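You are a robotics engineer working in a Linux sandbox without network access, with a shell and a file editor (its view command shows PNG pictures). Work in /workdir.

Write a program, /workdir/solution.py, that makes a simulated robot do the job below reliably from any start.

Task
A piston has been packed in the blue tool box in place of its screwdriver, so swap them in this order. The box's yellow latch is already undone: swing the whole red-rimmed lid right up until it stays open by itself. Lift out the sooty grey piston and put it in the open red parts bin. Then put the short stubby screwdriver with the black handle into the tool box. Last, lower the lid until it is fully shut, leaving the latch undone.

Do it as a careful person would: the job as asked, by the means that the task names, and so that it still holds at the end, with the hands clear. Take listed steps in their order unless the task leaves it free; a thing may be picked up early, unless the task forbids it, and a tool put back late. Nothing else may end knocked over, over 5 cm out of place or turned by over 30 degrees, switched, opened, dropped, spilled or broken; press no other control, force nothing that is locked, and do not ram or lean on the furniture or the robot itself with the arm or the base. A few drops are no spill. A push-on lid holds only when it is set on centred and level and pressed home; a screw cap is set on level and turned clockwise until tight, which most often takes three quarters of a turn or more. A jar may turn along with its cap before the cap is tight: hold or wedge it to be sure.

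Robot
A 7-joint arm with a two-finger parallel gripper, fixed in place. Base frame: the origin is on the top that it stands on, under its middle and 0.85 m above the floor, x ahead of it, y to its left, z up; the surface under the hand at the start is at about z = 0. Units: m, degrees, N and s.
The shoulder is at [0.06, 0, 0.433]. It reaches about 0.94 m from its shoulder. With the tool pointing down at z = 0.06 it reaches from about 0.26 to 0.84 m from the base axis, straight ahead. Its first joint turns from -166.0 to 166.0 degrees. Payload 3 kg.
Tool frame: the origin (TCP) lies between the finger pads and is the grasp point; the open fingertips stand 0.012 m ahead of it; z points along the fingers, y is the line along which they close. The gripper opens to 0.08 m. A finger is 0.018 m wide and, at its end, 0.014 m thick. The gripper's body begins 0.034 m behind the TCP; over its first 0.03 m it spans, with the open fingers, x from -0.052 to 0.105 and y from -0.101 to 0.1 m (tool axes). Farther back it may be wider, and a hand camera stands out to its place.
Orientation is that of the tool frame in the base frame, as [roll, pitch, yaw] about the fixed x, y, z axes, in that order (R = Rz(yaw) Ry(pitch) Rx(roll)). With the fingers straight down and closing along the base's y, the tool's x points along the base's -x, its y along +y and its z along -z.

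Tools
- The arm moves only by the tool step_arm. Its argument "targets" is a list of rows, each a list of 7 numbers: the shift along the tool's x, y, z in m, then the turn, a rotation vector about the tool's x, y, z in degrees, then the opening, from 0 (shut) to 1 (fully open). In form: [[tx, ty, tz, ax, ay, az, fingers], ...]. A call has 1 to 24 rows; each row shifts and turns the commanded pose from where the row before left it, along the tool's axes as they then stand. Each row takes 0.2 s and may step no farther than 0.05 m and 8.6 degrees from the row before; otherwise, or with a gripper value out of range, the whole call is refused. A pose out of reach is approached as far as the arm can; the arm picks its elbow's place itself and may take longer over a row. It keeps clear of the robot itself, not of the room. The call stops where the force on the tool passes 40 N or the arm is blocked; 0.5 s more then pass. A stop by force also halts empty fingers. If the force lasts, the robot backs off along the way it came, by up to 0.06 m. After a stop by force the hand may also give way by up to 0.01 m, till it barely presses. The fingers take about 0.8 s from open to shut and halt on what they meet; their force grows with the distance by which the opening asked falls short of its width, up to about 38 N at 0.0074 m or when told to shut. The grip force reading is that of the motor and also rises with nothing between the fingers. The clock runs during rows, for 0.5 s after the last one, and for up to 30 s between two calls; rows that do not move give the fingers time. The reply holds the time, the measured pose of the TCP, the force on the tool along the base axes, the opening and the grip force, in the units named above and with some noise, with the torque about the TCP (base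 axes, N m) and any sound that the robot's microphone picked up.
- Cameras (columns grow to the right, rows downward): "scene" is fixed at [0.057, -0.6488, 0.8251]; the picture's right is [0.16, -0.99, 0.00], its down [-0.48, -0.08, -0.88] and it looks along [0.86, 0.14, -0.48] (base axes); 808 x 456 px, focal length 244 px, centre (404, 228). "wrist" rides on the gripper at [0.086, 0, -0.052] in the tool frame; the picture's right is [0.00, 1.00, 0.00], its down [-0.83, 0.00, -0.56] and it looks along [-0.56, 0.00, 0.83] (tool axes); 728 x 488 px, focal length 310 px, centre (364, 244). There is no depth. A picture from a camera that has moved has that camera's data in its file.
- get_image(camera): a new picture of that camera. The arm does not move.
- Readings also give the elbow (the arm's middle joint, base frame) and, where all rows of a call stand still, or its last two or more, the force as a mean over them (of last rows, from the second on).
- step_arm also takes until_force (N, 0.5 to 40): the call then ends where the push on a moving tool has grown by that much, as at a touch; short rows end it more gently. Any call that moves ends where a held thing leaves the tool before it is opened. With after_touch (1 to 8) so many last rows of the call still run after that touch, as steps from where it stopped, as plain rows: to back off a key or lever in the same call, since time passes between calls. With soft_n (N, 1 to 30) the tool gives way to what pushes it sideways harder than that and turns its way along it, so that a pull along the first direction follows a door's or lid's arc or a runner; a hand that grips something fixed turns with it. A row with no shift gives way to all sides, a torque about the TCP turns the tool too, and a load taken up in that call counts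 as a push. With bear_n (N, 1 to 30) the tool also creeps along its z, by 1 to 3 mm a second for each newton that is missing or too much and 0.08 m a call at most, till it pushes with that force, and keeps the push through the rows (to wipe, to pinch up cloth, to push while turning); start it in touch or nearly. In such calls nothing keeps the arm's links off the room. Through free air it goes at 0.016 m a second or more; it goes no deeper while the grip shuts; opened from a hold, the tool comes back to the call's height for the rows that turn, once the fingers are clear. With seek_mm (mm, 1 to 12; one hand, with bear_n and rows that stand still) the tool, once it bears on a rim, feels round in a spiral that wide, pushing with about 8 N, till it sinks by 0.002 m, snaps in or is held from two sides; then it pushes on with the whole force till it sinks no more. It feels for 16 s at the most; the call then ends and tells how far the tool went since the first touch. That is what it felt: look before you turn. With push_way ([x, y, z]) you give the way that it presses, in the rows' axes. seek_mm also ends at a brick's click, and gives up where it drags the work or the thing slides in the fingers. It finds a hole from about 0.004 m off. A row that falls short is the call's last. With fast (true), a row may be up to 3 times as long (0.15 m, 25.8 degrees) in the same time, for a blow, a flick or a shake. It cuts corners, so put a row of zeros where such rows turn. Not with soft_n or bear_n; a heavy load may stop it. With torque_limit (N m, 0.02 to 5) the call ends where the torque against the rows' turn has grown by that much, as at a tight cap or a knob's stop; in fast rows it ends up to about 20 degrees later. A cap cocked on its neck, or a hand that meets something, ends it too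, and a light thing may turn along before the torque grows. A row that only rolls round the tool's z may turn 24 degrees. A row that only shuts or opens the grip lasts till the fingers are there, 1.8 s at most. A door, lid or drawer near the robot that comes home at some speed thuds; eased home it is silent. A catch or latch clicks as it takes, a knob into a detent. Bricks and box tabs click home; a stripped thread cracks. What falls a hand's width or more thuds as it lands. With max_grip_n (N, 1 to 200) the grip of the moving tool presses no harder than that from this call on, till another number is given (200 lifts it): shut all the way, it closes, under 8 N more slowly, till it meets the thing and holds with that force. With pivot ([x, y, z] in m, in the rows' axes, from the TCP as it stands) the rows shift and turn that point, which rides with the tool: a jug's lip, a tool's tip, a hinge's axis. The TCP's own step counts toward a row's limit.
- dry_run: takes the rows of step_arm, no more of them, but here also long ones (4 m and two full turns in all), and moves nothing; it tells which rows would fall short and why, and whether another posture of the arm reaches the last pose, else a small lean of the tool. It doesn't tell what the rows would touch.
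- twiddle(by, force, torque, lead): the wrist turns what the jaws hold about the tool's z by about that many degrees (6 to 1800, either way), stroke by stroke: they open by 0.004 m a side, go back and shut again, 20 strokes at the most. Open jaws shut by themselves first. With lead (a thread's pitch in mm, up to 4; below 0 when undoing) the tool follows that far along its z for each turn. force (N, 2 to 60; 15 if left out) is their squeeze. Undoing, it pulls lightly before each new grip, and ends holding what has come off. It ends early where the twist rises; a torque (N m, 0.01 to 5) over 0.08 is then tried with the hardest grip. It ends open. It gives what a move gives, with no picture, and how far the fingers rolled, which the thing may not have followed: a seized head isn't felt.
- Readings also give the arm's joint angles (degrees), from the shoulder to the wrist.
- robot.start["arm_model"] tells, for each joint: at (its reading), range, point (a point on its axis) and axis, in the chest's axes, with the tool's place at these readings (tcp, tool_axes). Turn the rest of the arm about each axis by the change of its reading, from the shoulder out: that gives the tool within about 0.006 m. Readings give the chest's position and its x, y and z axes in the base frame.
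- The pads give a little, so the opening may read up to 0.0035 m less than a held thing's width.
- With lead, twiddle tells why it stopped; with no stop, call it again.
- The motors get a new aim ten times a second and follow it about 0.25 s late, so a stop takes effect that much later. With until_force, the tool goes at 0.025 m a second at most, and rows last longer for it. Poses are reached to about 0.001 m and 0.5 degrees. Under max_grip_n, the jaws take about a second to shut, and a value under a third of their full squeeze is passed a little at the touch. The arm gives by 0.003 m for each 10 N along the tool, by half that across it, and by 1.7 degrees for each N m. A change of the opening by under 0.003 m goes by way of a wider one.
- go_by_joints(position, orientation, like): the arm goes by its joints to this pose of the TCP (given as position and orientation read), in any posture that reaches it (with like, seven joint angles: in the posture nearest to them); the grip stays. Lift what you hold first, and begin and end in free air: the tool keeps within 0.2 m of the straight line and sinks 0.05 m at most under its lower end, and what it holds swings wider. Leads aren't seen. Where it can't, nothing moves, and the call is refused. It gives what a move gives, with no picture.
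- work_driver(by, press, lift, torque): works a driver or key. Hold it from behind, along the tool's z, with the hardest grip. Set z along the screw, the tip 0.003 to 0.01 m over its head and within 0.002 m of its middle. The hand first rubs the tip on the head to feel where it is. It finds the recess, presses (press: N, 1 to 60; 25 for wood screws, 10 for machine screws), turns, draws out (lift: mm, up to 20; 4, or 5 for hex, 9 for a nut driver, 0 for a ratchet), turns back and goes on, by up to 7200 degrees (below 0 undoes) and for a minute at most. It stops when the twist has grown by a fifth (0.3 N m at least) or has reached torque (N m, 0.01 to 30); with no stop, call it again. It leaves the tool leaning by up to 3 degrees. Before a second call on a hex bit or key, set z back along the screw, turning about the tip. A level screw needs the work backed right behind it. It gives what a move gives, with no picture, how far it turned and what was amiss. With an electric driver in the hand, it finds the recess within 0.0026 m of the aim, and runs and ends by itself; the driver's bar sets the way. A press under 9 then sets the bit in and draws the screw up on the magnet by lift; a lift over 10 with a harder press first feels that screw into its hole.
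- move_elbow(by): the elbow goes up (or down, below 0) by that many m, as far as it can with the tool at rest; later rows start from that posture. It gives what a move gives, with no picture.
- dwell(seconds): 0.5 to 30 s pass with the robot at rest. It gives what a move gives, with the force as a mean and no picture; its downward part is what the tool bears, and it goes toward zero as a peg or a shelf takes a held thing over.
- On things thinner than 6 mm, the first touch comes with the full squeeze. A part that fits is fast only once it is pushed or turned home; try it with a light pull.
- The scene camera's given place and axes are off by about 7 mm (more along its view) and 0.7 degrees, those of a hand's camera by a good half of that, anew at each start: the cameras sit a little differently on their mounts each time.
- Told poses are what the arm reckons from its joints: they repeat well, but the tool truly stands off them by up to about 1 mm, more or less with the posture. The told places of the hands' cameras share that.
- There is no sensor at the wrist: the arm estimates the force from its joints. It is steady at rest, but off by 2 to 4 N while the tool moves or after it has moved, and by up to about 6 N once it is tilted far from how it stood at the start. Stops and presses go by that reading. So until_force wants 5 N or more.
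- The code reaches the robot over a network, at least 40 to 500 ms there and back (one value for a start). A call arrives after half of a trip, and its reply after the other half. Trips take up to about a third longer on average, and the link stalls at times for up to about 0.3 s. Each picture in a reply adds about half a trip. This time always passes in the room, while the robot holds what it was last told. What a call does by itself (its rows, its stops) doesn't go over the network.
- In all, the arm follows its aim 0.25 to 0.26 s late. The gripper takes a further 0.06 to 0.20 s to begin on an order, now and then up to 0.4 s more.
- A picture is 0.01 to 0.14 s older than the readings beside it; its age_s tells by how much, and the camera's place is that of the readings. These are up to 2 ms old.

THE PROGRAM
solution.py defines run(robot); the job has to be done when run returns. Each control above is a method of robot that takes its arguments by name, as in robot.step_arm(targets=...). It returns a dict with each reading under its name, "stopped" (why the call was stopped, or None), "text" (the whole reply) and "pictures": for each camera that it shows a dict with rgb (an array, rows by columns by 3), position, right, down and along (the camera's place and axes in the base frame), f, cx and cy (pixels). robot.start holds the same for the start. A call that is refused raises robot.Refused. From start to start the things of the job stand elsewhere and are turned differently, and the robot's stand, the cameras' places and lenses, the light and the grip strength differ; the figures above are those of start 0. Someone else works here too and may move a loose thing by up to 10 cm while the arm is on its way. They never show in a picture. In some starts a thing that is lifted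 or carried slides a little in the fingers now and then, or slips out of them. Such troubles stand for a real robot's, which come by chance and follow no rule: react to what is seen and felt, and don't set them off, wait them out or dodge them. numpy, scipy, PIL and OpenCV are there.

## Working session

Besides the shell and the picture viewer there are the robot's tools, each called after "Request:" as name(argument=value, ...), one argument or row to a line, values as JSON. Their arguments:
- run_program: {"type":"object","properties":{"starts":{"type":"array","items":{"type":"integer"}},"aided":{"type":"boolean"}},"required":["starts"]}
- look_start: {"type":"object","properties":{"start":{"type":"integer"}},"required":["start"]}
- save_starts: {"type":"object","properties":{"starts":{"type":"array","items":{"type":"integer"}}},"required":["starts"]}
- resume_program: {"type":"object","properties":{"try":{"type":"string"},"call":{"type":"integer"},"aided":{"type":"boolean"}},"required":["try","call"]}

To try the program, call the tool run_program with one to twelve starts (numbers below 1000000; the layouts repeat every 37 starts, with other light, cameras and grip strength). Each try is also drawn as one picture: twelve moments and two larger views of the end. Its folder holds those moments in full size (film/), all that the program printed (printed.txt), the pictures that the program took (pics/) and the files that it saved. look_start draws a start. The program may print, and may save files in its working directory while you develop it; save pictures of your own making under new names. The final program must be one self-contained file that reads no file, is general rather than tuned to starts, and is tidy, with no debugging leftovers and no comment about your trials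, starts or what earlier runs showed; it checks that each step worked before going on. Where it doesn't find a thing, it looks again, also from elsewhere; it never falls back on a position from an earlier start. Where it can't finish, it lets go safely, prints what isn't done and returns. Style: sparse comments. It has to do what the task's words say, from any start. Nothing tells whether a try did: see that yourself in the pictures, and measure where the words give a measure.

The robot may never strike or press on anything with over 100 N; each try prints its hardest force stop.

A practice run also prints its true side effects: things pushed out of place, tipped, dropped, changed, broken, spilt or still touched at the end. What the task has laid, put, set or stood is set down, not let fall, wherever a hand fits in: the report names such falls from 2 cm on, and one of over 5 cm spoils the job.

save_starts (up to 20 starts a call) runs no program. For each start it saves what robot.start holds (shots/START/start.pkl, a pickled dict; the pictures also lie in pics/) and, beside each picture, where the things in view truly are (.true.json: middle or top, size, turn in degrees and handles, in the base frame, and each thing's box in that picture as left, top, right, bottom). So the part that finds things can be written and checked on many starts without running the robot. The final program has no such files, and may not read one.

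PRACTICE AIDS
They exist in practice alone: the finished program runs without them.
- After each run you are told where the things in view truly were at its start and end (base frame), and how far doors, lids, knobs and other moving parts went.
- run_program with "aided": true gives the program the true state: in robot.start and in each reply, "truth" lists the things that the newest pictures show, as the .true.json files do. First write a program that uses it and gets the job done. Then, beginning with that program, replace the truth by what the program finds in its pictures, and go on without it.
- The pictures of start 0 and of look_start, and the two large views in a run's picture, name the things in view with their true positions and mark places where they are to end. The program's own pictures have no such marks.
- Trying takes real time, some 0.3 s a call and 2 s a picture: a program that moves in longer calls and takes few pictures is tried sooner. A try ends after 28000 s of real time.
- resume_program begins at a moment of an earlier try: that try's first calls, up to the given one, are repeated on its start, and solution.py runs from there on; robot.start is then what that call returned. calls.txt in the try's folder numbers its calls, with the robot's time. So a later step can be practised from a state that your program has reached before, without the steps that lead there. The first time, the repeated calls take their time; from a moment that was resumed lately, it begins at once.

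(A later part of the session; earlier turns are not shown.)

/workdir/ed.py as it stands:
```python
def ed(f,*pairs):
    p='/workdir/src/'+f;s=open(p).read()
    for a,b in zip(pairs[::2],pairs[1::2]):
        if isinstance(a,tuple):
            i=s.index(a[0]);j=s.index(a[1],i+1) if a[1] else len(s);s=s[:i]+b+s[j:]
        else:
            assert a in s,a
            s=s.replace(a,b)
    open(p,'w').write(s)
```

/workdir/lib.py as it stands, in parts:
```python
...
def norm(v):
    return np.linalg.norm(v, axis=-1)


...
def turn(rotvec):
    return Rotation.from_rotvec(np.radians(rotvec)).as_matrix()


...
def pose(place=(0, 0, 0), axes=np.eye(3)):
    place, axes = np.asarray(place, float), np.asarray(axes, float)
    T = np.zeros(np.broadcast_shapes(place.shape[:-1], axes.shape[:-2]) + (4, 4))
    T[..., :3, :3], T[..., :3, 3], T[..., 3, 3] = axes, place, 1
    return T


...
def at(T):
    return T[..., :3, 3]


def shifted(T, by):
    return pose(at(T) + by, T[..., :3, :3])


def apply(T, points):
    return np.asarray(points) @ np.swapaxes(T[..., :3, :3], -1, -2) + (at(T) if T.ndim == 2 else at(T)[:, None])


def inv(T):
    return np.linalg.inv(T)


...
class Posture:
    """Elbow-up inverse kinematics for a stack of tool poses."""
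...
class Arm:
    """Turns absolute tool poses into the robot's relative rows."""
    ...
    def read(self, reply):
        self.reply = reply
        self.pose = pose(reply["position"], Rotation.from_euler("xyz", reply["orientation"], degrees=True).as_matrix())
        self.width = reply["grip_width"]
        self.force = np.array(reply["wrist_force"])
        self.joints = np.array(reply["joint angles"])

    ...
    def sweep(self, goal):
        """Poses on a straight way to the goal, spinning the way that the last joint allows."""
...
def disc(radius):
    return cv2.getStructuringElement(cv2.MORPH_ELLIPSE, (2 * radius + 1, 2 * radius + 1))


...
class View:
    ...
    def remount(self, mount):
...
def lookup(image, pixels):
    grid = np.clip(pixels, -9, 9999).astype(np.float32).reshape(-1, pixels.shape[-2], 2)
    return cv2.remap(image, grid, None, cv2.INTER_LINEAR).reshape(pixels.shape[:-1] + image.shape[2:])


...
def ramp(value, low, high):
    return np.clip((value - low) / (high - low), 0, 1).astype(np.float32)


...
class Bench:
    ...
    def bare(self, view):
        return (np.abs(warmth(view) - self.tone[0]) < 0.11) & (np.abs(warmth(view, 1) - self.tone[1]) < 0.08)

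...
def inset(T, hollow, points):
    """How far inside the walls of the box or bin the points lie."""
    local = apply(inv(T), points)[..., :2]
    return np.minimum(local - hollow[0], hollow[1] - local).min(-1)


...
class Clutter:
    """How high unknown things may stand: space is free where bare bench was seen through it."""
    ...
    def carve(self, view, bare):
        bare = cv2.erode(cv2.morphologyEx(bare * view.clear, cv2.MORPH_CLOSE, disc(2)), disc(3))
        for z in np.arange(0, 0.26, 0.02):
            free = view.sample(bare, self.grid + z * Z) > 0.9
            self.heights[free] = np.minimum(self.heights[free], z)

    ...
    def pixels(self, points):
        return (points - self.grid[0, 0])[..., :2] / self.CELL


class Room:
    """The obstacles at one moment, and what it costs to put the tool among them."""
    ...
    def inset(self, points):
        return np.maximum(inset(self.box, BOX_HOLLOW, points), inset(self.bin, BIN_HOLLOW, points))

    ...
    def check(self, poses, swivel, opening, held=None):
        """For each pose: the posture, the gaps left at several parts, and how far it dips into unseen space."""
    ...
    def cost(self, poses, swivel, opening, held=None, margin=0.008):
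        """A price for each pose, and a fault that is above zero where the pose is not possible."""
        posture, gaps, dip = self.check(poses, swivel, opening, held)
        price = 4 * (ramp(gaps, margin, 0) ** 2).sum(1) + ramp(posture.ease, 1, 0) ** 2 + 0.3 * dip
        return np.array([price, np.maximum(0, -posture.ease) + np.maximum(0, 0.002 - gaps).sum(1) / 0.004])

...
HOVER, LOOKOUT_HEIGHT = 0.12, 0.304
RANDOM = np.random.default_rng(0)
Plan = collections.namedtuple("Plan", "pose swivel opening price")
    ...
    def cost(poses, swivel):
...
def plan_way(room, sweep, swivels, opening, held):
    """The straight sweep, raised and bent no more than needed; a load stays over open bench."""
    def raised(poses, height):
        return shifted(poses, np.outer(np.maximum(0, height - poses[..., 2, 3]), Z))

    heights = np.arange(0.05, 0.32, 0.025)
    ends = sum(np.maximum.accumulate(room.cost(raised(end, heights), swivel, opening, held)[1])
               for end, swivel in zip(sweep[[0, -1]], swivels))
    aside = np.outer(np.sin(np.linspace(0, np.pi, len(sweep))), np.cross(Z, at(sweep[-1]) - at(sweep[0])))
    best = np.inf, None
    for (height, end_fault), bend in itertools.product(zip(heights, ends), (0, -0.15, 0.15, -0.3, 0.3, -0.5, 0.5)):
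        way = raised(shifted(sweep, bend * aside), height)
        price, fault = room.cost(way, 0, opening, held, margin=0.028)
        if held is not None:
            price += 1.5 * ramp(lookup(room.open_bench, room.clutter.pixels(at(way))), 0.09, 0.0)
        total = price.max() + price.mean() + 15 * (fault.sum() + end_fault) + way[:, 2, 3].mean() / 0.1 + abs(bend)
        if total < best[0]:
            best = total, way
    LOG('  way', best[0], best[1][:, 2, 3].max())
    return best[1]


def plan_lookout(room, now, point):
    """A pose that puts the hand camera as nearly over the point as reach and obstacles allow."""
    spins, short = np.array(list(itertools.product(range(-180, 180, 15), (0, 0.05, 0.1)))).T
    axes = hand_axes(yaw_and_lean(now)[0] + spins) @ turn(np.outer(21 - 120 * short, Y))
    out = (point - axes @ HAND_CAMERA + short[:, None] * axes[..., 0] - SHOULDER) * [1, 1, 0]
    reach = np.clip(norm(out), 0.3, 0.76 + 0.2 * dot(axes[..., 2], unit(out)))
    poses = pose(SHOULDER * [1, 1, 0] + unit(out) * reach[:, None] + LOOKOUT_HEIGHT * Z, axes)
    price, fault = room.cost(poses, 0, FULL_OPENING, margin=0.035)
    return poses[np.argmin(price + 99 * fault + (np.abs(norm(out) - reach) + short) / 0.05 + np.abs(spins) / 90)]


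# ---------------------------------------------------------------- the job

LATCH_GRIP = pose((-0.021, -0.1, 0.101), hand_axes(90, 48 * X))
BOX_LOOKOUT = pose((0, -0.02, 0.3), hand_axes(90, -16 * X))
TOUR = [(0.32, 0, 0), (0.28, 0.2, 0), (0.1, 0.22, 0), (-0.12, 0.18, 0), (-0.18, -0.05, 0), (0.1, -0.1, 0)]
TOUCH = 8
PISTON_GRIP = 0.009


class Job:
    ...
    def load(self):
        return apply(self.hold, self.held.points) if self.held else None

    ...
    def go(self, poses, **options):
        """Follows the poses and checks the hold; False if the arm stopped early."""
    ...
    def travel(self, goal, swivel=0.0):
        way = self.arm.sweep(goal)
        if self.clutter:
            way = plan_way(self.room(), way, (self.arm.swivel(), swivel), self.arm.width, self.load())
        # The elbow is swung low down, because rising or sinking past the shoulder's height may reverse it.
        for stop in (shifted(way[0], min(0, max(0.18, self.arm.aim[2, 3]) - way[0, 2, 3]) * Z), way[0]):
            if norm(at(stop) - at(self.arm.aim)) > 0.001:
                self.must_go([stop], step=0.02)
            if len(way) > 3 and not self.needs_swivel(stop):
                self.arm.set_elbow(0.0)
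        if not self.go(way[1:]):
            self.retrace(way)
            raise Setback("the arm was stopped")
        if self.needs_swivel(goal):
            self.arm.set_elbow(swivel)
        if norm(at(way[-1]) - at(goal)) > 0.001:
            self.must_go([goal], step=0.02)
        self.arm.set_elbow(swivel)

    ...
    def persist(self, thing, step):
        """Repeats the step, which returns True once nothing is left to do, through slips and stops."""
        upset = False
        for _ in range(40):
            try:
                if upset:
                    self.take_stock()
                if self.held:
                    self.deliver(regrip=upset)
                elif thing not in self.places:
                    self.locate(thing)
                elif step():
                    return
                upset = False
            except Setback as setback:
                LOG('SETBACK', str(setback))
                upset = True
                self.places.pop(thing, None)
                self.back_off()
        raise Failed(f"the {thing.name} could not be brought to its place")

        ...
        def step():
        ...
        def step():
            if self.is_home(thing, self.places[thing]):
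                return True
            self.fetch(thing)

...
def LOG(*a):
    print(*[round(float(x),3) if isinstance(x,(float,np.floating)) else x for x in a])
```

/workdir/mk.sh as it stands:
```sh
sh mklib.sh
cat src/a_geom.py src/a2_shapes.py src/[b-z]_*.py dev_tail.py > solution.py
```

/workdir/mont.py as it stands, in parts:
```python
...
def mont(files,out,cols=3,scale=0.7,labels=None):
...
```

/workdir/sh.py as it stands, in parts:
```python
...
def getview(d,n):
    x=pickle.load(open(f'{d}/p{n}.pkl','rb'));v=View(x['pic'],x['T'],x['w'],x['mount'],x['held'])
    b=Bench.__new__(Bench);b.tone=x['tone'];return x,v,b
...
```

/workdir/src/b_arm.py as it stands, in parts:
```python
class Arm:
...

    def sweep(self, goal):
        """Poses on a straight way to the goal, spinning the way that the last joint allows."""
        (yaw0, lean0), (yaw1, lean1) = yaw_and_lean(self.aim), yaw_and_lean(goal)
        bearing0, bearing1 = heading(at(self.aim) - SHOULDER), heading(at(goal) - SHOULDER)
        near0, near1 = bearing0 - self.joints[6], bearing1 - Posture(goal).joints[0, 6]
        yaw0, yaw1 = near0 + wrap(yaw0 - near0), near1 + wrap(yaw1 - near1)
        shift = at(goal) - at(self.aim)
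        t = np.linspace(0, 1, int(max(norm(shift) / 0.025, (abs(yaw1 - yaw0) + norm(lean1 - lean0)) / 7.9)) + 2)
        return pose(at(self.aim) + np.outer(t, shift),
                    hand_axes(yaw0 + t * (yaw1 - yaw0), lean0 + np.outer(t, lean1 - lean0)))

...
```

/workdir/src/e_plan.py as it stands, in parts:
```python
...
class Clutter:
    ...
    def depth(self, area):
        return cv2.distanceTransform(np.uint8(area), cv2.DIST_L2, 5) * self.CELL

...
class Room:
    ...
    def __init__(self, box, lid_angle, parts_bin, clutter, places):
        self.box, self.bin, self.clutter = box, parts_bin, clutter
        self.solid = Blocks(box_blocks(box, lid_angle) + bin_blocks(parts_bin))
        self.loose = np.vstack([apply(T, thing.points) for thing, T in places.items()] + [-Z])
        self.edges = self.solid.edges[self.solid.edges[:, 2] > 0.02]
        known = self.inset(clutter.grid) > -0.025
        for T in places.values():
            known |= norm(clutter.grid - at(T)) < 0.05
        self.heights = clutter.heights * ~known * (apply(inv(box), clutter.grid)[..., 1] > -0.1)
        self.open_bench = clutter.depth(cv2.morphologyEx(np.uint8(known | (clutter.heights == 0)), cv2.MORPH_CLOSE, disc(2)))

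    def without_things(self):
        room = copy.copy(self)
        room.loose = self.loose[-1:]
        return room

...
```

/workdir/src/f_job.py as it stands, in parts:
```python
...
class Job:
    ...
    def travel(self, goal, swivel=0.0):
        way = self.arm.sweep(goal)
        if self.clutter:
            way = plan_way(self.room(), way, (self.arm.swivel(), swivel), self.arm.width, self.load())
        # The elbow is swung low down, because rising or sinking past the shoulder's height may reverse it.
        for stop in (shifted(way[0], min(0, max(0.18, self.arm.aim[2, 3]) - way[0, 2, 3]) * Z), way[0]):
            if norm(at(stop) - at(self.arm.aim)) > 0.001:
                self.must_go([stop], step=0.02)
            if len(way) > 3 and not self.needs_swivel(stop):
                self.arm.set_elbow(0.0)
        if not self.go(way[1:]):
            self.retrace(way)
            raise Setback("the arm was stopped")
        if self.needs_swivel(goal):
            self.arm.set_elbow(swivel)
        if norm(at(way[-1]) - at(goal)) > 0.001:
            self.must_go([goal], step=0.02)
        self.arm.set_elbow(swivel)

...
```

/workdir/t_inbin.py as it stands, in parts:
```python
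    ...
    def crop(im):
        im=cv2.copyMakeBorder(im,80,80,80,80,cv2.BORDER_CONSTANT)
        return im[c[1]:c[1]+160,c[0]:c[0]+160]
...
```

View /workdir/runs/036_start206/film.png

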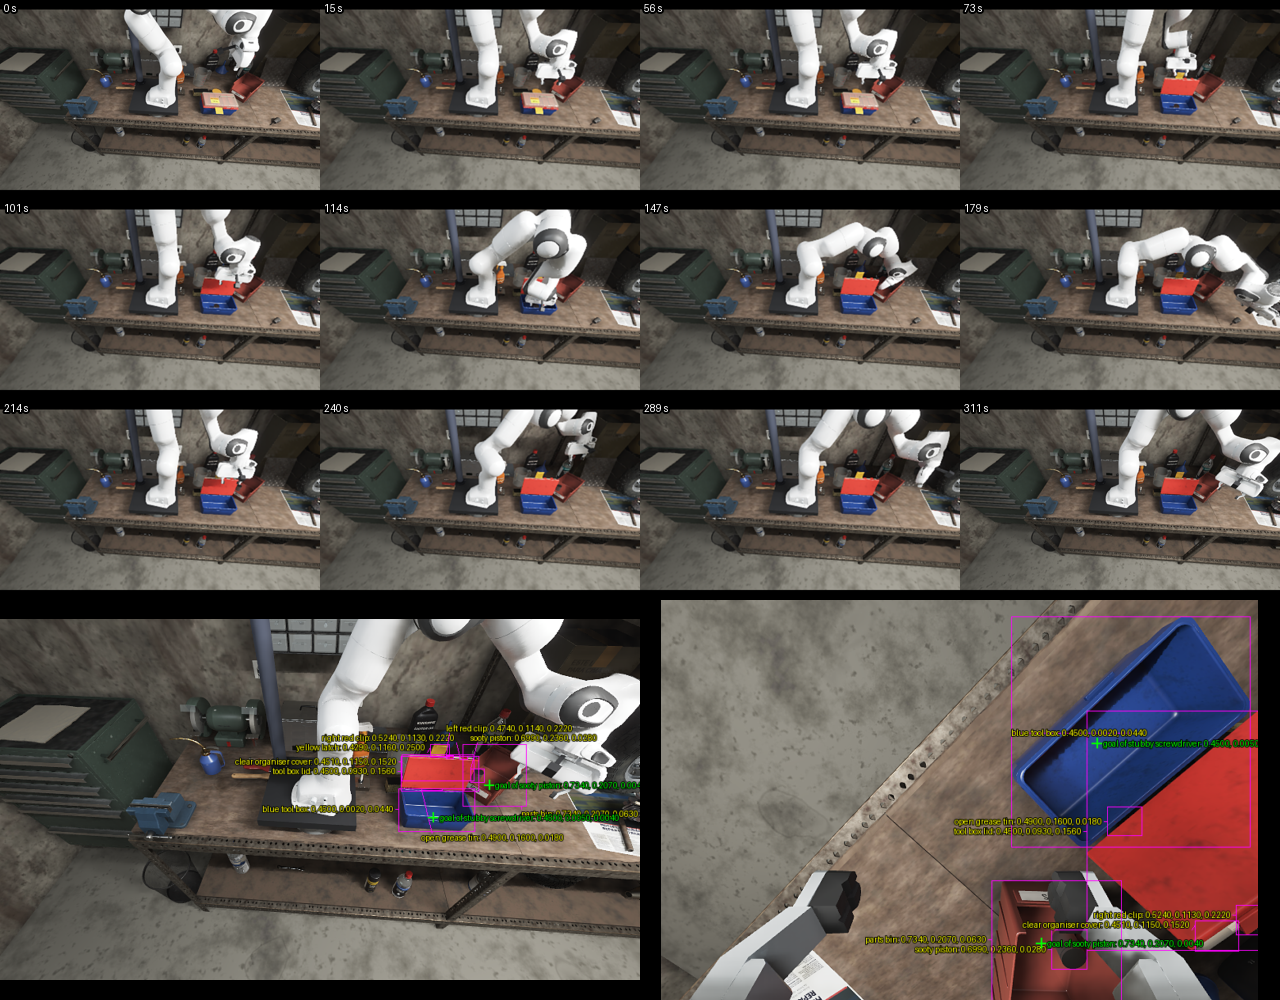

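```bash
cd /workdir && grep -E "look|grey" runs/036_start206/log.txt | awk '$1>215 && $1<260' | cut -c1-130; ls runs/036_start206/film; python - <<'E'
from PIL import Image
import pickle,glob
ims=[Image.fromarray(pickle.load(open(f'runs/036_start206/p{n}.pkl','rb'))['pic']['rgb']) for n in (14,16,19)]
f=sorted(glob.glob('runs/036_start206/film/*'))
a=Image.open(f[8]).convert('RGB');w,h=a.size
ims.append(a.crop((int(w*.55),int(h*.35),w,int(h*.85))).resize((728,488)))
m=Image.new('RGB',(1456,976))
for i,im in enumerate(ims): m.paste(im,((i%2)*728,(i//2)*488))
m.save('v/m1.png')
E
```

```text
221 look 16 0.8369 -0.0354 0.3040 119.7
221   grey screwdriver
225 look 17 0.4320 0.0614 0.3036 105.1
225   grey screwdriver 0.6926 0.1165 0.0205 135.7 0.54 | 0.5040 -0.1507 0.0165 13.6 0.53 | 0.4658 -0.1519 0.0165 13.3 0.41 |
232 look 18 0.7202 0.2692 0.3038 104.6
232   grey screwdriver 0.4865 0.0988 0.0165 -6.6 0.47 | 0.5455 0.0674 0.0205 126.7 0.40 | 0.6880 0.2338 0.0205 55.5 0.00 |
236 look 19 0.7534 0.0604 0.3036 104.7
236   grey screwdriver 0.8475 -0.1516 0.0165 13.6 0.55 | 0.8145 -0.1522 0.0165 164.8 0.51 | 0.7222 -0.1660 0.0165 120.7 0.30 |
240 look 20 0.7142 0.2601 0.3040 104.6
240   grey screwdriver 0.5016 0.0965 0.0165 154.4 0.42 | 0.5397 0.0718 0.0205 -38.1 0.35 | 0.6886 0.2347 0.0205 55.2 0.00 |
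244 look 21 0.5331 0.2805 0.3036 104.7
244   grey screwdriver 0.3937 0.3692 0.0165 173.3 0.56 | 0.2823 0.1359 0.0165 92.6 0.54 | 0.3771 0.1526 0.0165 -84.1 0.46 |
248 look 22 0.4250 0.4213 0.3041 59.6
248   grey screwdriver 0.4330 0.2969 0.0165 14.2 0.48 | 0.2984 0.3221 0.0165 26.0 0.43 | 0.3715 0.3275 0.0165 158.5 0.39 |
251 look 23 0.3602 0.2338 0.3039 59.8
251   grey screwdriver 0.4764 0.3792 0.0165 -112.9 0.52 | 0.3006 0.1398 0.0165 93.4 0.52 | 0.2017 0.1704 0.0165 -86.3 0.49 |
258 look 24 0.3596 -0.0198 0.3039 29.8
258   grey screwdriver 0.3172 0.1696 0.0165 -146.7 0.56 | 0.1010 -0.0082 0.0165 -74.6 0.51 | 0.1567 0.1562 0.0165 82.0 0.50 |
00_0s.png
01_15s.png
02_56s.png
03_73s.png
04_101s.png
05_114s.png
06_147s.png
07_179s.png
08_214s.png
09_240s.png
10_289s.png
11_311s.png
```

View /workdir/v/m1.png

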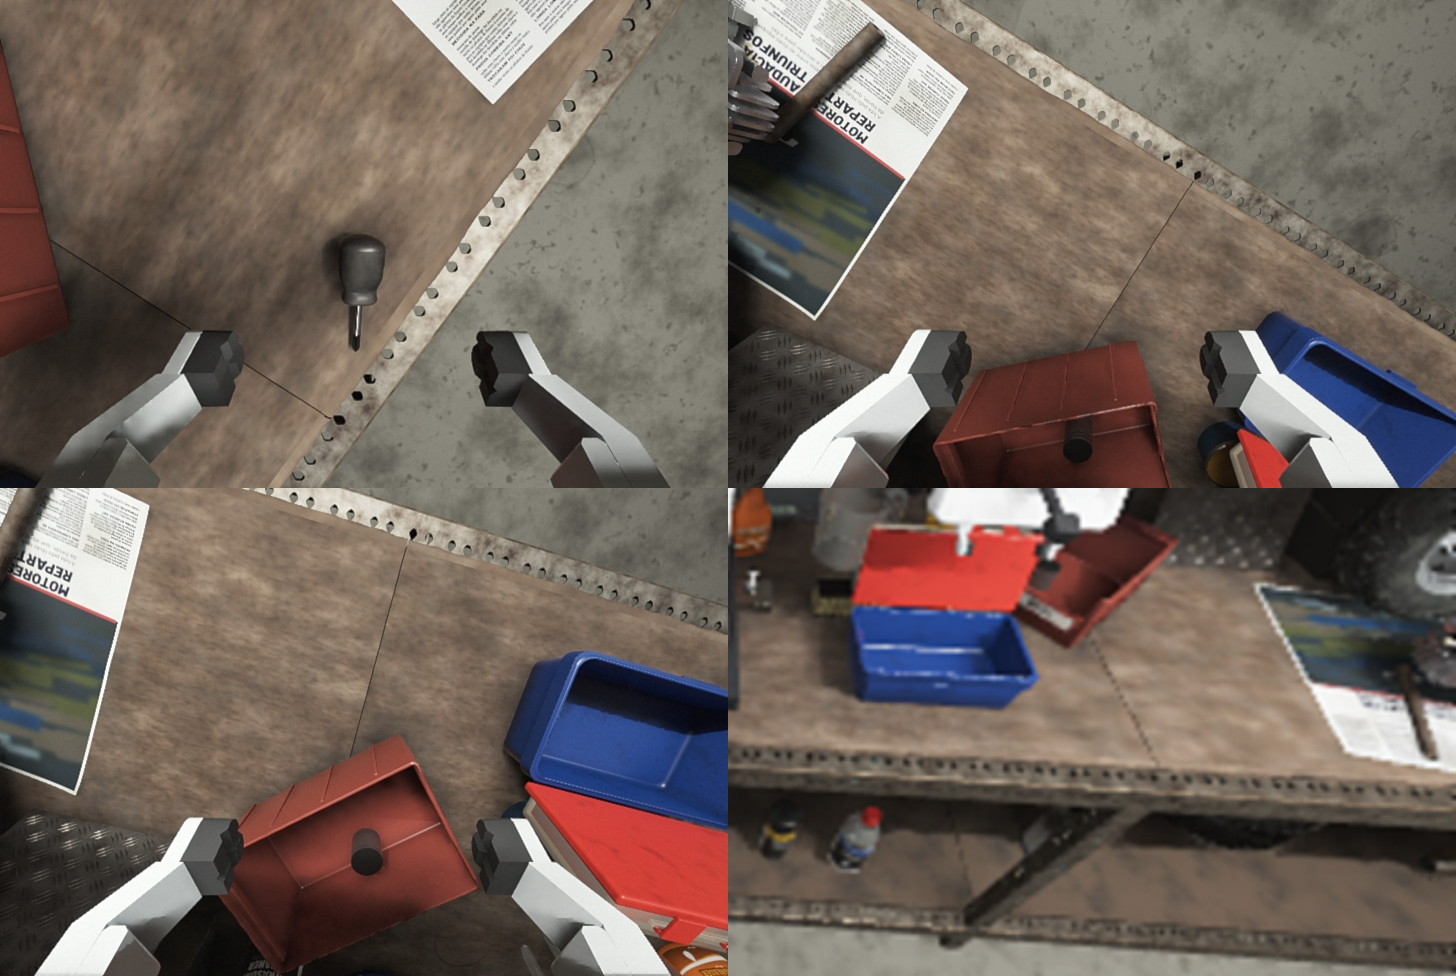

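```bash
cd /workdir && cat > solution.py <<'E'
def run(robot):
    s=robot.start
    print(s['position'],s['grip_width'],s['grip_force'],[l for l in s['text'].split('\n') if 'heard' in l])
    for c in ('wrist','scene','wrist','scene','wrist','scene'):
        p=robot.get_image(camera=c)
        print(p['clock'],p['grip_width'],[(t['centre'],t['tilt'],t['yaw']) for t in p.get('truth') or [] if 'stubby' in t['name']])
E
```

```text
(no output)
```

Request:
resume_program(
  try="036_start206",
  call=72,
  aided=true,
)

```text
start 206: the program crashed; ended at 203 s after 1 calls; force stops 0; side effects: none; picture: runs/037_start206/film.png
truly, at the start (base frame, m): tool box lid middle [0.45, 0.004, 0.096], turned to -0.0 degrees (shut 0.0, open 100.0); parts bin top [0.734, 0.207, 0.004], turned -47.0 degrees; stubby screwdriver middle [0.855, -0.097, 0.017], turned -148.0 degrees; clear organiser cover middle [0.451, 0.004, 0.118], turned to -0.0 degrees (shut 0.0, open 85.0); left red clip middle [0.474, -0.066, 0.104], turned to -0.0 degrees (shut 0.0, open 80.0); yellow latch middle [0.429, -0.093, 0.102], turned to 79.8 degrees (shut 0.0, open 80.0); right red clip middle [0.524, -0.066, 0.104], turned to -0.0 degrees (shut 0.0, open 80.0); blue tool box middle [0.45, 0.0, 0.044], turned 0.0 degrees; new air filter middle [0.35, 0.15, 0.027], turned 4.0 degrees; open grease tin middle [0.49, 0.16, 0.018], turned 0.0 degrees
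truly, at the end (base frame, m): tool box lid middle [0.45, 0.093, 0.156], turned to 100.0 degrees (shut 0.0, open 100.0); sooty piston middle [0.699, 0.236, 0.028], turned -134.0 degrees; parts bin top [0.734, 0.207, 0.004], turned -47.0 degrees; stubby screwdriver middle [0.992, -0.251, -0.306], turned 82.0 degrees; parts bin middle [0.734, 0.207, 0.063], turned -47.0 degrees; rusty footrest bar middle [1.173, -0.018, 0.009], turned 0.0 degrees; right red clip middle [0.524, 0.113, 0.222], turned to -0.0 degrees (shut 0.0, open 80.0); headline page middle [1.204, 0.063, 0.0], its own corners [[1.032, -0.097, 0.002], [1.318, -0.142, 0.001], [1.376, 0.223, 0.0], [1.09, 0.268, 0.004]], 100% lying open; left red clip middle [0.474, 0.114, 0.222], turned to -0.0 degrees (shut 0.0, open 80.0)
truly, parts that move: tool box lid turns from 0 (shut) to 100 (open) degrees: -0 at the start, -0 to 100 on the way, 100 at the end; clear organiser cover turns from 0 (shut) to 85 (open) degrees: -0 at the start, -0 to 0.4 on the way, 0.4 at the end; left red clip turns from 0 (shut) to 80 (open) degrees: -0 at the start, -0 to -0 on the way, -0 at the end; yellow latch turns from 0 (shut) to 80 (open) degrees: 79.8 at the start, 79.7 to 80 on the way, 80 at the end; right red clip turns from 0 (shut) to 80 (open) degrees: -0 at the start, -0 to -0 on the way, -0 at the end; kitchen scale tare button slides from 0 (shut) to 2 (open) mm: -0 at the start, -0 to -0 on the way, -0 at the end
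[0.8675, -0.0884, 0.1753] 0.001 0.0 ['heard: thud']
Traceback (most recent call last):
  File "solution.py", line 6, in run
    print(p['clock'],p['grip_width'],[(t['centre'],t['tilt'],t['yaw']) for t in p.get('truth') or [] if 'stubby' in t['name']])
          ~^^^^^^^^^
KeyError: 'clock'
```

```bash
cd /workdir && cp -r src src_bak2 && cat t_way.py | head -50; cat sh.py | head -30; sed -n 1,30p src/a_geom.py; grep -n "class Posture" -A62 src/a_geom.py
```

```text
import glob,pickle,sys,re
import lib
from lib import *
from sh import getview
from mont import mont
lib.LOG=lambda *a:None
src=open('/tmp/e_plan_old.py').read();old=dict(vars(lib));exec(src[src.index('def plan_way'):src.index('def plan_lookout')],old)
ims=[];lab=[]
for d in sorted(sum([glob.glob('runs/'+a) for a in sys.argv[1:]],[])):
    C=None;prev=None;draw=[]
    N=len(glob.glob(d+'/p*.pkl'));xl,_,b=getview(d,N)
    C=Clutter(at(xl['box']))
    for n in range(1,N+1):
        x,v,_=getview(d,n);v.remount(xl['mount'])
        if x['held'] is not None and prev['held'] is None:
            pl={(PISTON if 'piston' in t['name'] else DRIVER):pose(t['centre']) for t in prev['truth'] if t['name'] in('sooty piston','stubby screwdriver') and norm((at(prev['T'])-t['centre'])[:2])>.08}
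            room=Room(x['box'],x['lid'],x['bin'],C,pl)
            a=Arm.__new__(Arm);a.aim=shifted(prev['T'],-0.095*Z);a.joints=Posture(a.aim).joints[0]
            sw=a.sweep(x['T'])
            draw+=[(f(room,sw,(0,0),x['w'],x['held']),c) for f,c in((old['plan_way'],(0,0,255)),(plan_way,(0,255,0)))]
            print(d[5:],[(round(w[:,2,3].max(),3),np.round(room.check(w,0,x['w'],x['held'])[1].min(0)*1000).astype(int).tolist()) for w,c in draw[-1:]])
        C.carve(v,b.bare(v));prev=x
    im=cv2.cvtColor(np.uint8(np.clip(room.open_bench/0.09,0,1)*200),cv2.COLOR_GRAY2BGR);k=5
    im=cv2.resize(im,None,fx=k,fy=k,interpolation=cv2.INTER_NEAREST)
    P=lambda p:np.int32((C.pixels(p)+.5)*k)
    for p in P(room.solid.edges): im[p[1],p[0]]=(255,0,0)
    for w,c in draw: cv2.polylines(im,[P(at(w))],False,c,2 if c[2] else 1)
    im=im[::-1][150:470,250:650].copy()
    ims.append(im);lab.append(d[14:]+' '+' '.join('%.2f'%w[:,2,3].max() for w,c in draw))
mont(ims,'v/m1.png',4,.85,lab)
import sys,pickle
from lib import *
from mont import mont
def getview(d,n):
    x=pickle.load(open(f'{d}/p{n}.pkl','rb'));v=View(x['pic'],x['T'],x['w'],x['mount'],x['held'])
    b=Bench.__new__(Bench);b.tone=x['tone'];return x,v,b
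if __name__=='__main__':
    import glob
    d=glob.glob('runs/'+sys.argv[1])[-1];ims=[];lab=[]
    for n in sys.argv[2:]:
        x,v,b=getview(d,n.rstrip('g'))
        im=x['pic']['rgb'][:,:,::-1].copy()
        if n[-1]=='g': im=np.dstack([b.greyness(v)*255]*2+[255-v.clear*255+v.clear*b.greyness(v)*255]).astype(np.uint8)
        ims.append(im);lab.append(n)
    mont(ims,'v/m1.png',min(3,len(ims)),.6,lab)
"""Swap the piston in the tool box for the stubby screwdriver."""
import collections
import copy
import functools
import itertools

import cv2
import numpy as np
from scipy.optimize import least_squares
from scipy.spatial.transform import Rotation
from scipy.special import softmax

X, Y, Z = np.eye(3)
DOWN = np.diag([-1.0, 1.0, -1.0])
FULL_OPENING = 0.08


class Failed(Exception):
    """The job cannot be finished."""


class Setback(Exception):
    """A move did not go as planned; look and try again."""


# ---------------------------------------------------------------- geometry

def norm(v):
    return np.linalg.norm(v, axis=-1)

108:class Posture:
109-    """Elbow-up inverse kinematics for a stack of tool poses."""
110-
111-    def __init__(self, T, swivel=0.0):
112-        T = T.reshape(-1, 4, 4)
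113-        upper, lower = np.hypot(UPPER_ARM, ELBOW_OFFSET), np.hypot(FOREARM, ELBOW_OFFSET)
114-        swivel = np.radians(np.broadcast_to(swivel, len(T)))[:, None]
115-        tool = T[:, :3, 2]
116-        flange = at(T) - HAND_LENGTH * tool
117-        forearm = unit(flange - SHOULDER)
118-        for _ in range(8):
119-            out = unit(forearm - tool * dot(forearm, tool)[:, None])
120-            wrist = flange - WRIST_OFFSET * out
121-            span = norm(wrist - SHOULDER)[:, None]
122-            line = (wrist - SHOULDER) / span
123-            level = unit(np.cross(Z, line))
124-            elbow_axis = level * np.cos(swivel) + np.cross(line, level) * np.sin(swivel)
125-            up = np.cross(line, elbow_axis)
126-            bend = np.arccos(np.clip((lower**2 + span**2 - upper**2) / (2 * lower * span), -1, 1))
127-            bend += np.arctan2(ELBOW_OFFSET, FOREARM)
128-            forearm = line * np.cos(bend) - up * np.sin(bend)
129-        rise = np.arccos(np.clip((upper**2 + span**2 - lower**2) / (2 * upper * span), -1, 1))
130-        rise += np.arctan2(ELBOW_OFFSET, UPPER_ARM)
131-        upper_arm = line * np.cos(rise) + up * np.sin(rise)
132-        shoulder_axis = unit(np.cross(Z, upper_arm))
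133-        shoulder_axis *= np.where(dot(shoulder_axis, level) < 0, -1, 1)[:, None]
134-        self.wrist, self.forearm, self.wrist_axis = wrist, forearm, np.cross(out, tool)
135-        self.joints = np.stack([
136-            angle_about(Z, Y, shoulder_axis), angle_about(shoulder_axis, Z, upper_arm),
137-            angle_about(upper_arm, shoulder_axis, elbow_axis), angle_about(elbow_axis, upper_arm, forearm) % 360,
138-            angle_about(forearm, elbow_axis, self.wrist_axis), angle_about(self.wrist_axis, forearm, tool),
139-            wrap(angle_about(tool, self.wrist_axis, T[:, :3, 1]) + 45) - 45], 1)
140-        slack = upper + lower - span[:, 0]
141-        joint_room = np.minimum(self.joints - JOINT_LOW, JOINT_HIGH - self.joints).min(1)
142-        # Below zero the pose is out of reach; from one on it is comfortable.
143-        self.ease = np.minimum((slack - 0.004) / 0.004, (joint_room - 4) / 6)
144-
145-
```

```bash
cd /workdir && cat > /tmp/e.py <<'E'
from ed import ed
ed('e_plan.py',
('def plan_way','def plan_lookout'),
'''def raised(poses, height):
    return shifted(poses, np.outer(np.maximum(0, height - poses[..., 2, 3]), Z))


def bent(sweep, bend):
    aside = np.cross(Z, at(sweep[-1]) - at(sweep[0]))
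    return shifted(sweep, bend * np.outer(np.sin(np.linspace(0, np.pi, len(sweep))), aside))


def plan_way(room, sweep, swivels, opening):
    """The empty hand's straight sweep, raised and bent no more than needed."""
    heights = np.arange(0.05, 0.32, 0.025)
    ends = sum(np.maximum.accumulate(room.cost(raised(end, heights), swivel, opening)[1])
               for end, swivel in zip(sweep[[0, -1]], swivels))
    best = np.inf, None
    for (height, end_fault), bend in itertools.product(zip(heights, ends), BENDS):
        way = raised(bent(sweep, bend), height)
        price, fault = room.cost(way, 0, opening, margin=0.028)
        total = price.max() + price.mean() + 15 * (fault.sum() + end_fault) + way[:, 2, 3].mean() / 0.1 + abs(bend)
        if total < best[0]:
            best = total, way
    LOG('  way', best[0], best[1][:, 2, 3].max())
    return best[1]


def cheapest_levels(tolls):
    """The least sum through a table of steps by levels, from level 0 to level 0, and the top level at each step."""
    totals, sources = np.where(np.arange(tolls.shape[1]) == 0, 0, np.inf), []
    for toll in tolls:
        climb = np.cumsum(toll) - toll / 2
        sums = totals[:, None] + (toll[:, None] + toll + np.abs(climb[:, None] - climb)) / 2
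        totals = sums.min(0)
        sources.append(sums.argmin(0))
    levels = [0]
    for source in sources[::-1]:
        levels.insert(0, source[levels[0]])
    return totals[0], np.maximum(levels[:-1], levels[1:])


def plan_carry(room, sweep, swivels, opening, held):
    """A way that keeps the load low and far from the bench's edge, and rises only for a wall."""
    steps = np.r_[0, :len(sweep), -1]
    heights = np.arange(sweep[:, 2, 3].min(), 0.32, 0.015)
    swivel = np.tile([swivels[0], *np.zeros(len(sweep)), swivels[1]], len(heights))
    best = np.inf, None
    for bend in BENDS:
        way = bent(sweep, bend)
        way[1:-1, 2, 3] = 0
        poses = np.vstack([raised(way[steps], height) for height in heights])
        price, fault = room.cost(poses, swivel, opening, held, margin=0.024)
        height, bench = poses[:, 2, 3], lookup(room.open_bench, room.clutter.pixels(at(poses)))
        risk = ramp(room.inset(at(poses)), 0.04, 0.01) * (height / 0.1 + 4 * ramp(bench / height, 1.3, 0))
        tolls = (4 * price + height / 0.2 + risk) / len(steps) + 15 * fault
        total, levels = cheapest_levels(tolls.reshape(len(heights), -1).T)
        if total + abs(bend) < best[0]:
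            best = total + abs(bend), raised(way, heights[levels[1:-1]])
    LOG('  carry', best[0], *np.int32(100 * best[1][:, 2, 3]))
    return best[1]


''',
'RANDOM = np','BENDS = (0, -0.15, 0.15, -0.3, 0.3, -0.5, 0.5)\nRANDOM = np')
ed('f_job.py',
'''        if self.clutter:
            way = plan_way(self.room(), way, (self.arm.swivel(), swivel), self.arm.width, self.load())
''','''        if self.held:
            way = plan_carry(self.room(), way, (self.arm.swivel(), swivel), self.arm.width, self.load())
        elif self.clutter:
            way = plan_way(self.room(), way, (self.arm.swivel(), swivel), self.arm.width)
''',
'if not self.go(way[1:]):','if not self.go(way[1:], step=0.026 if self.held else 0.04):')
E
PYTHONPATH=. python /tmp/e.py && sh mk.sh && cat > t_carry.py <<'E'
import glob,pickle,sys,re,time
import lib
from lib import *
from sh import getview
from mont import mont
lib.LOG=lambda *a:None
src=open('src_bak2/e_plan.py').read();old=dict(vars(lib));exec(src[src.index('def plan_way'):src.index('def plan_lookout')],old)
ims=[];lab=[]
for d in sorted(sum([glob.glob('runs/'+a) for a in sys.argv[1:]],[])):
    C=None;prev=None;draw=[]
    N=len(glob.glob(d+'/p*.pkl'));xl,_,b=getview(d,N)
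    C=Clutter(at(xl['box']))
    for n in range(1,min(N,24)+1):
        x,v,_=getview(d,n);v.remount(xl['mount'])
        if x['held'] is not None and prev['held'] is None:
            room=Room(x['box'],x['lid'],x['bin'],C,{})
            a=Arm.__new__(Arm);a.aim=shifted(prev['T'],-0.095*Z);a.joints=Posture(a.aim).joints[0]
            sw=a.sweep(x['T'])
            for f,c in((old['plan_way'],(0,0,255)),(plan_carry,(0,255,0))):
                t=time.time();draw.append((f(room,sw,(0,0),x['w'],x['held']),c))
            w=draw[-1][0];mid=pose((at(w[1:])+at(w[:-1]))/2,w[1:,:3,:3])
            print(d[14:],'%.1fs'%(time.time()-t),np.round(room.check(np.vstack([w[1:],mid]),0,x['w'],x['held'])[1].min(0)*1000).astype(int)[[0,1,4,6]].tolist(),end=' | ')
        C.carve(v,b.bare(v));prev=x
    print()
    if not draw: continue
    im=cv2.cvtColor(np.uint8(np.clip(room.open_bench/0.15,0,1)*200),cv2.COLOR_GRAY2BGR);k=5
    im=cv2.resize(im,None,fx=k,fy=k,interpolation=cv2.INTER_NEAREST)
    P=lambda p:np.int32((C.pixels(p)+.5)*k)
    for p in P(room.solid.edges): im[p[1],p[0]]=(255,0,0)
    for w,c in draw: cv2.polylines(im,[P(at(w))],False,c,2 if c[2] else 1)
    im=im[::-1][150:450,250:650].copy()
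    side=np.full((150,400,3),40,np.uint8)
    for w,c in draw: cv2.polylines(side,[np.int32(np.c_[P(at(w))[:,0]-250,149-w[:,2,3]*500])],False,c,2 if c[2] else 1)
    ims.append(np.vstack([im,side]));lab.append(d[14:]+' '+' '.join('%.2f'%w[:,2,3].max() for w,c in draw))
mont(ims,'v/m1.png',4,.85,lab)
E
python t_carry.py 036_start19[348] 036_start20[0245] 036_start210
```

```text
193 0.2s [19, 30, 19, 18] | 193 0.2s [35, 22, 30, 26] | 
194 0.4s [37, 22, 30, 25] | 194 0.4s [25, 21, 25, 22] | 
198 0.3s [20, 67, 20, 34] | 198 0.6s [15, 27, 15, 29] | 
200 0.3s [19, 36, 19, 21] | 200 0.4s [43, 29, 30, 20] | 
202 0.3s [23, 23, 22, 19] | 202 0.4s [34, 24, 30, 31] | 
204 0.4s [9, 65, 9, 34] | 204 0.3s [32, 20, 30, 26] | 
205 0.4s [8, 30, 8, 30] | 205 0.3s [31, 26, 30, 25] | 
210 0.3s [20, 36, 20, 27] | 210 0.4s [25, 20, 24, 26] | 
```

View /workdir/v/m1.png

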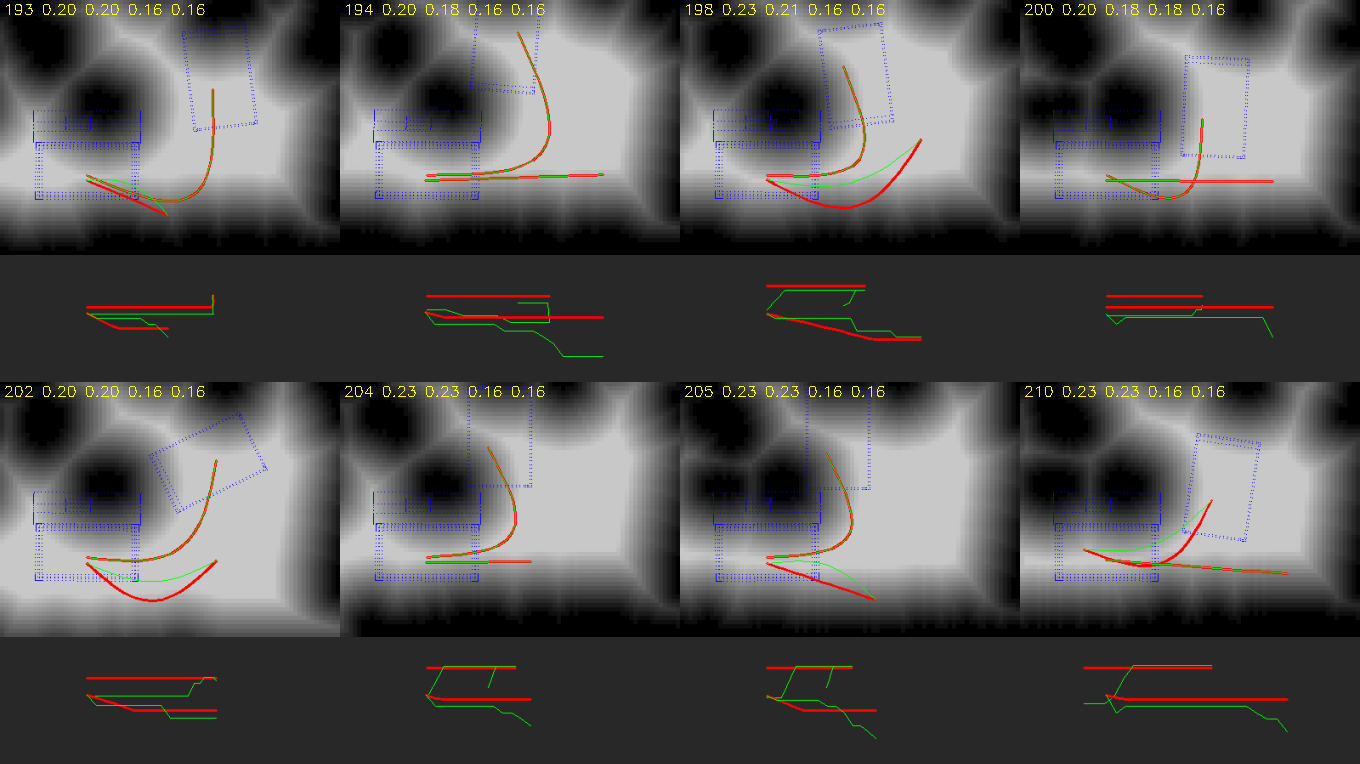

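```bash
cd /workdir && cat > /tmp/e.py <<'E'
from ed import ed
ed('e_plan.py',
('        self.heights = clutter.heights * ~known','    def without_things'),
'''        # The box stands at the bench's front edge, and the floor beyond may look like bench.
        behind = apply(inv(box), clutter.grid)[..., 1]
        bare = (known | (clutter.heights == 0)) & (behind > -0.14)
        self.heights = clutter.heights * ~known * (behind > -0.1)
        self.open_bench = clutter.depth(cv2.morphologyEx(np.uint8(bare), cv2.MORPH_CLOSE, disc(2)))

''',
('def bent','def plan_way'),
'''def bent(sweep, bend, lag=0.0):
    """The sweep bowed sideways, with its shift lagging behind its turn."""
    shift, bow = at(sweep[-1]) - at(sweep[0]), np.sin(np.linspace(0, np.pi, len(sweep)))
    return shifted(sweep, np.outer(bow, bend * np.cross(Z, shift) - lag * shift))


''',
'''    for bend in BENDS:
        way = bent(sweep, bend)
''','''    for bend, lag in itertools.product(BENDS, (0, 0.32, -0.32)):
        way = bent(sweep, bend, lag)
''',
'margin=0.024','margin=0.022',
('        height, bench = poses','        tolls = '),
'''        height = poses[:, 2, 3]
        # What slips out may bounce, and rolls mostly along the line on which the fingers close.
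        landing = at(poses) + np.multiply.outer([-0.7, 0, 0.7], height[:, None] * poses[:, :3, 1])
        bench = lookup(room.open_bench, room.clutter.pixels(landing))
        risk = ramp(room.inset(at(poses)), 0.04, 0.01) * (height / 0.1) ** 2 * (0.5 + 3 * ramp(bench, 0.13, 0).mean(0))
''')
E
PYTHONPATH=. python /tmp/e.py && sh mk.sh && python t_carry.py 036_start19[348] 036_start20[0245] 036_start210
```

```text
193 0.7s [19, 20, 19, 18] | 193 0.7s [32, 23, 30, 21] | 
194 1.0s [37, 22, 30, 25] | 194 1.3s [31, 22, 30, 21] | 
198 1.1s [15, 61, 13, 25] | 198 2.0s [18, 18, 18, 17] | 
200 0.9s [26, 24, 26, 20] | 200 1.3s [19, 23, 19, 17] | 
202 0.7s [23, 23, 22, 19] | 202 0.9s [21, 18, 21, 26] | 
204 0.8s [9, 29, 9, 34] | 204 0.6s [32, 20, 30, 26] | 
205 0.9s [8, 59, 8, 23] | 205 0.8s [41, 24, 30, 19] | 
210 1.0s [12, 22, 13, 21] | 210 1.4s [18, 16, 18, 17] | 
```

View /workdir/v/m1.png

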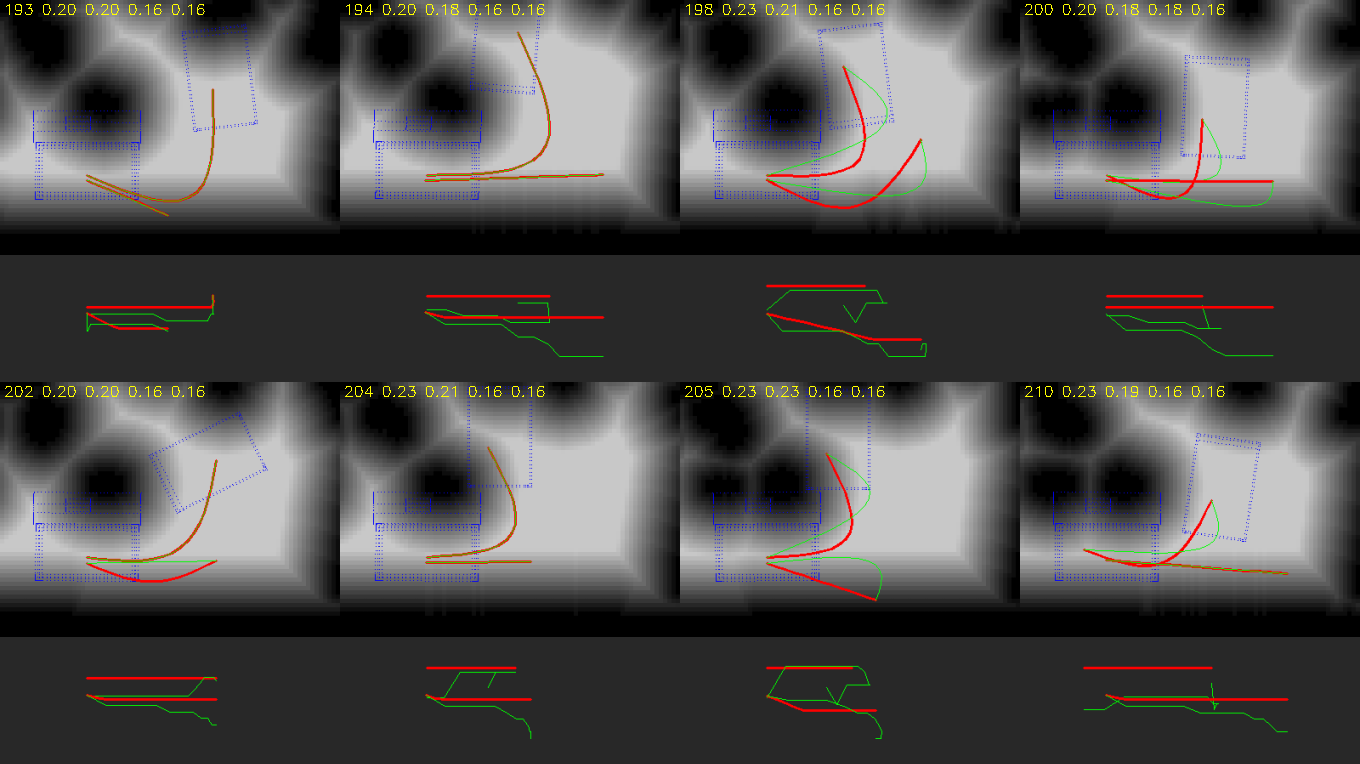

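```bash
cd /workdir && cat > /tmp/e.py <<'E'
from ed import ed
ed('e_plan.py','(4 * price + height / 0.2 + risk)','(1 + 4 * price + height / 0.5 + risk)',
'-0.5, 0.5)\nRANDOM','-0.5, 0.5)\nRANDOM',
'itertools.product(BENDS, (0, 0.32','itertools.product((*BENDS, -0.65, 0.65), (0, 0.32')
ed('b_arm.py','def sweep(self, goal):','def sweep(self, goal, step):','norm(shift) / 0.025,','norm(shift) / step,')
ed('f_job.py','way = self.arm.sweep(goal)','way = self.arm.sweep(goal, 0.017 if self.held else 0.025)')
E
PYTHONPATH=. python /tmp/e.py && sh mk.sh && sed -i "s/a.sweep(x\['T'\])/a.sweep(x['T'],.017)/" t_carry.py && python t_carry.py 036_start198 036_start20[45] 036_start210; grep -n "sweep(" src/*.py
```

```text
198 1.7s [28, 27, 28, 20] | 198 2.0s [17, 18, 17, 17] | 
204 1.4s [9, 17, 9, 19] | 204 1.2s [21, 22, 21, 26] | 
205 1.5s [8, 17, 8, 19] | 205 1.5s [39, 24, 30, 19] | 
210 1.6s [11, 21, 12, 21] | 210 2.4s [28, 16, 25, 19] | 
src/b_arm.py:45:    def sweep(self, goal, step):
src/f_job.py:62:        way = self.arm.sweep(goal, 0.017 if self.held else 0.025)
```

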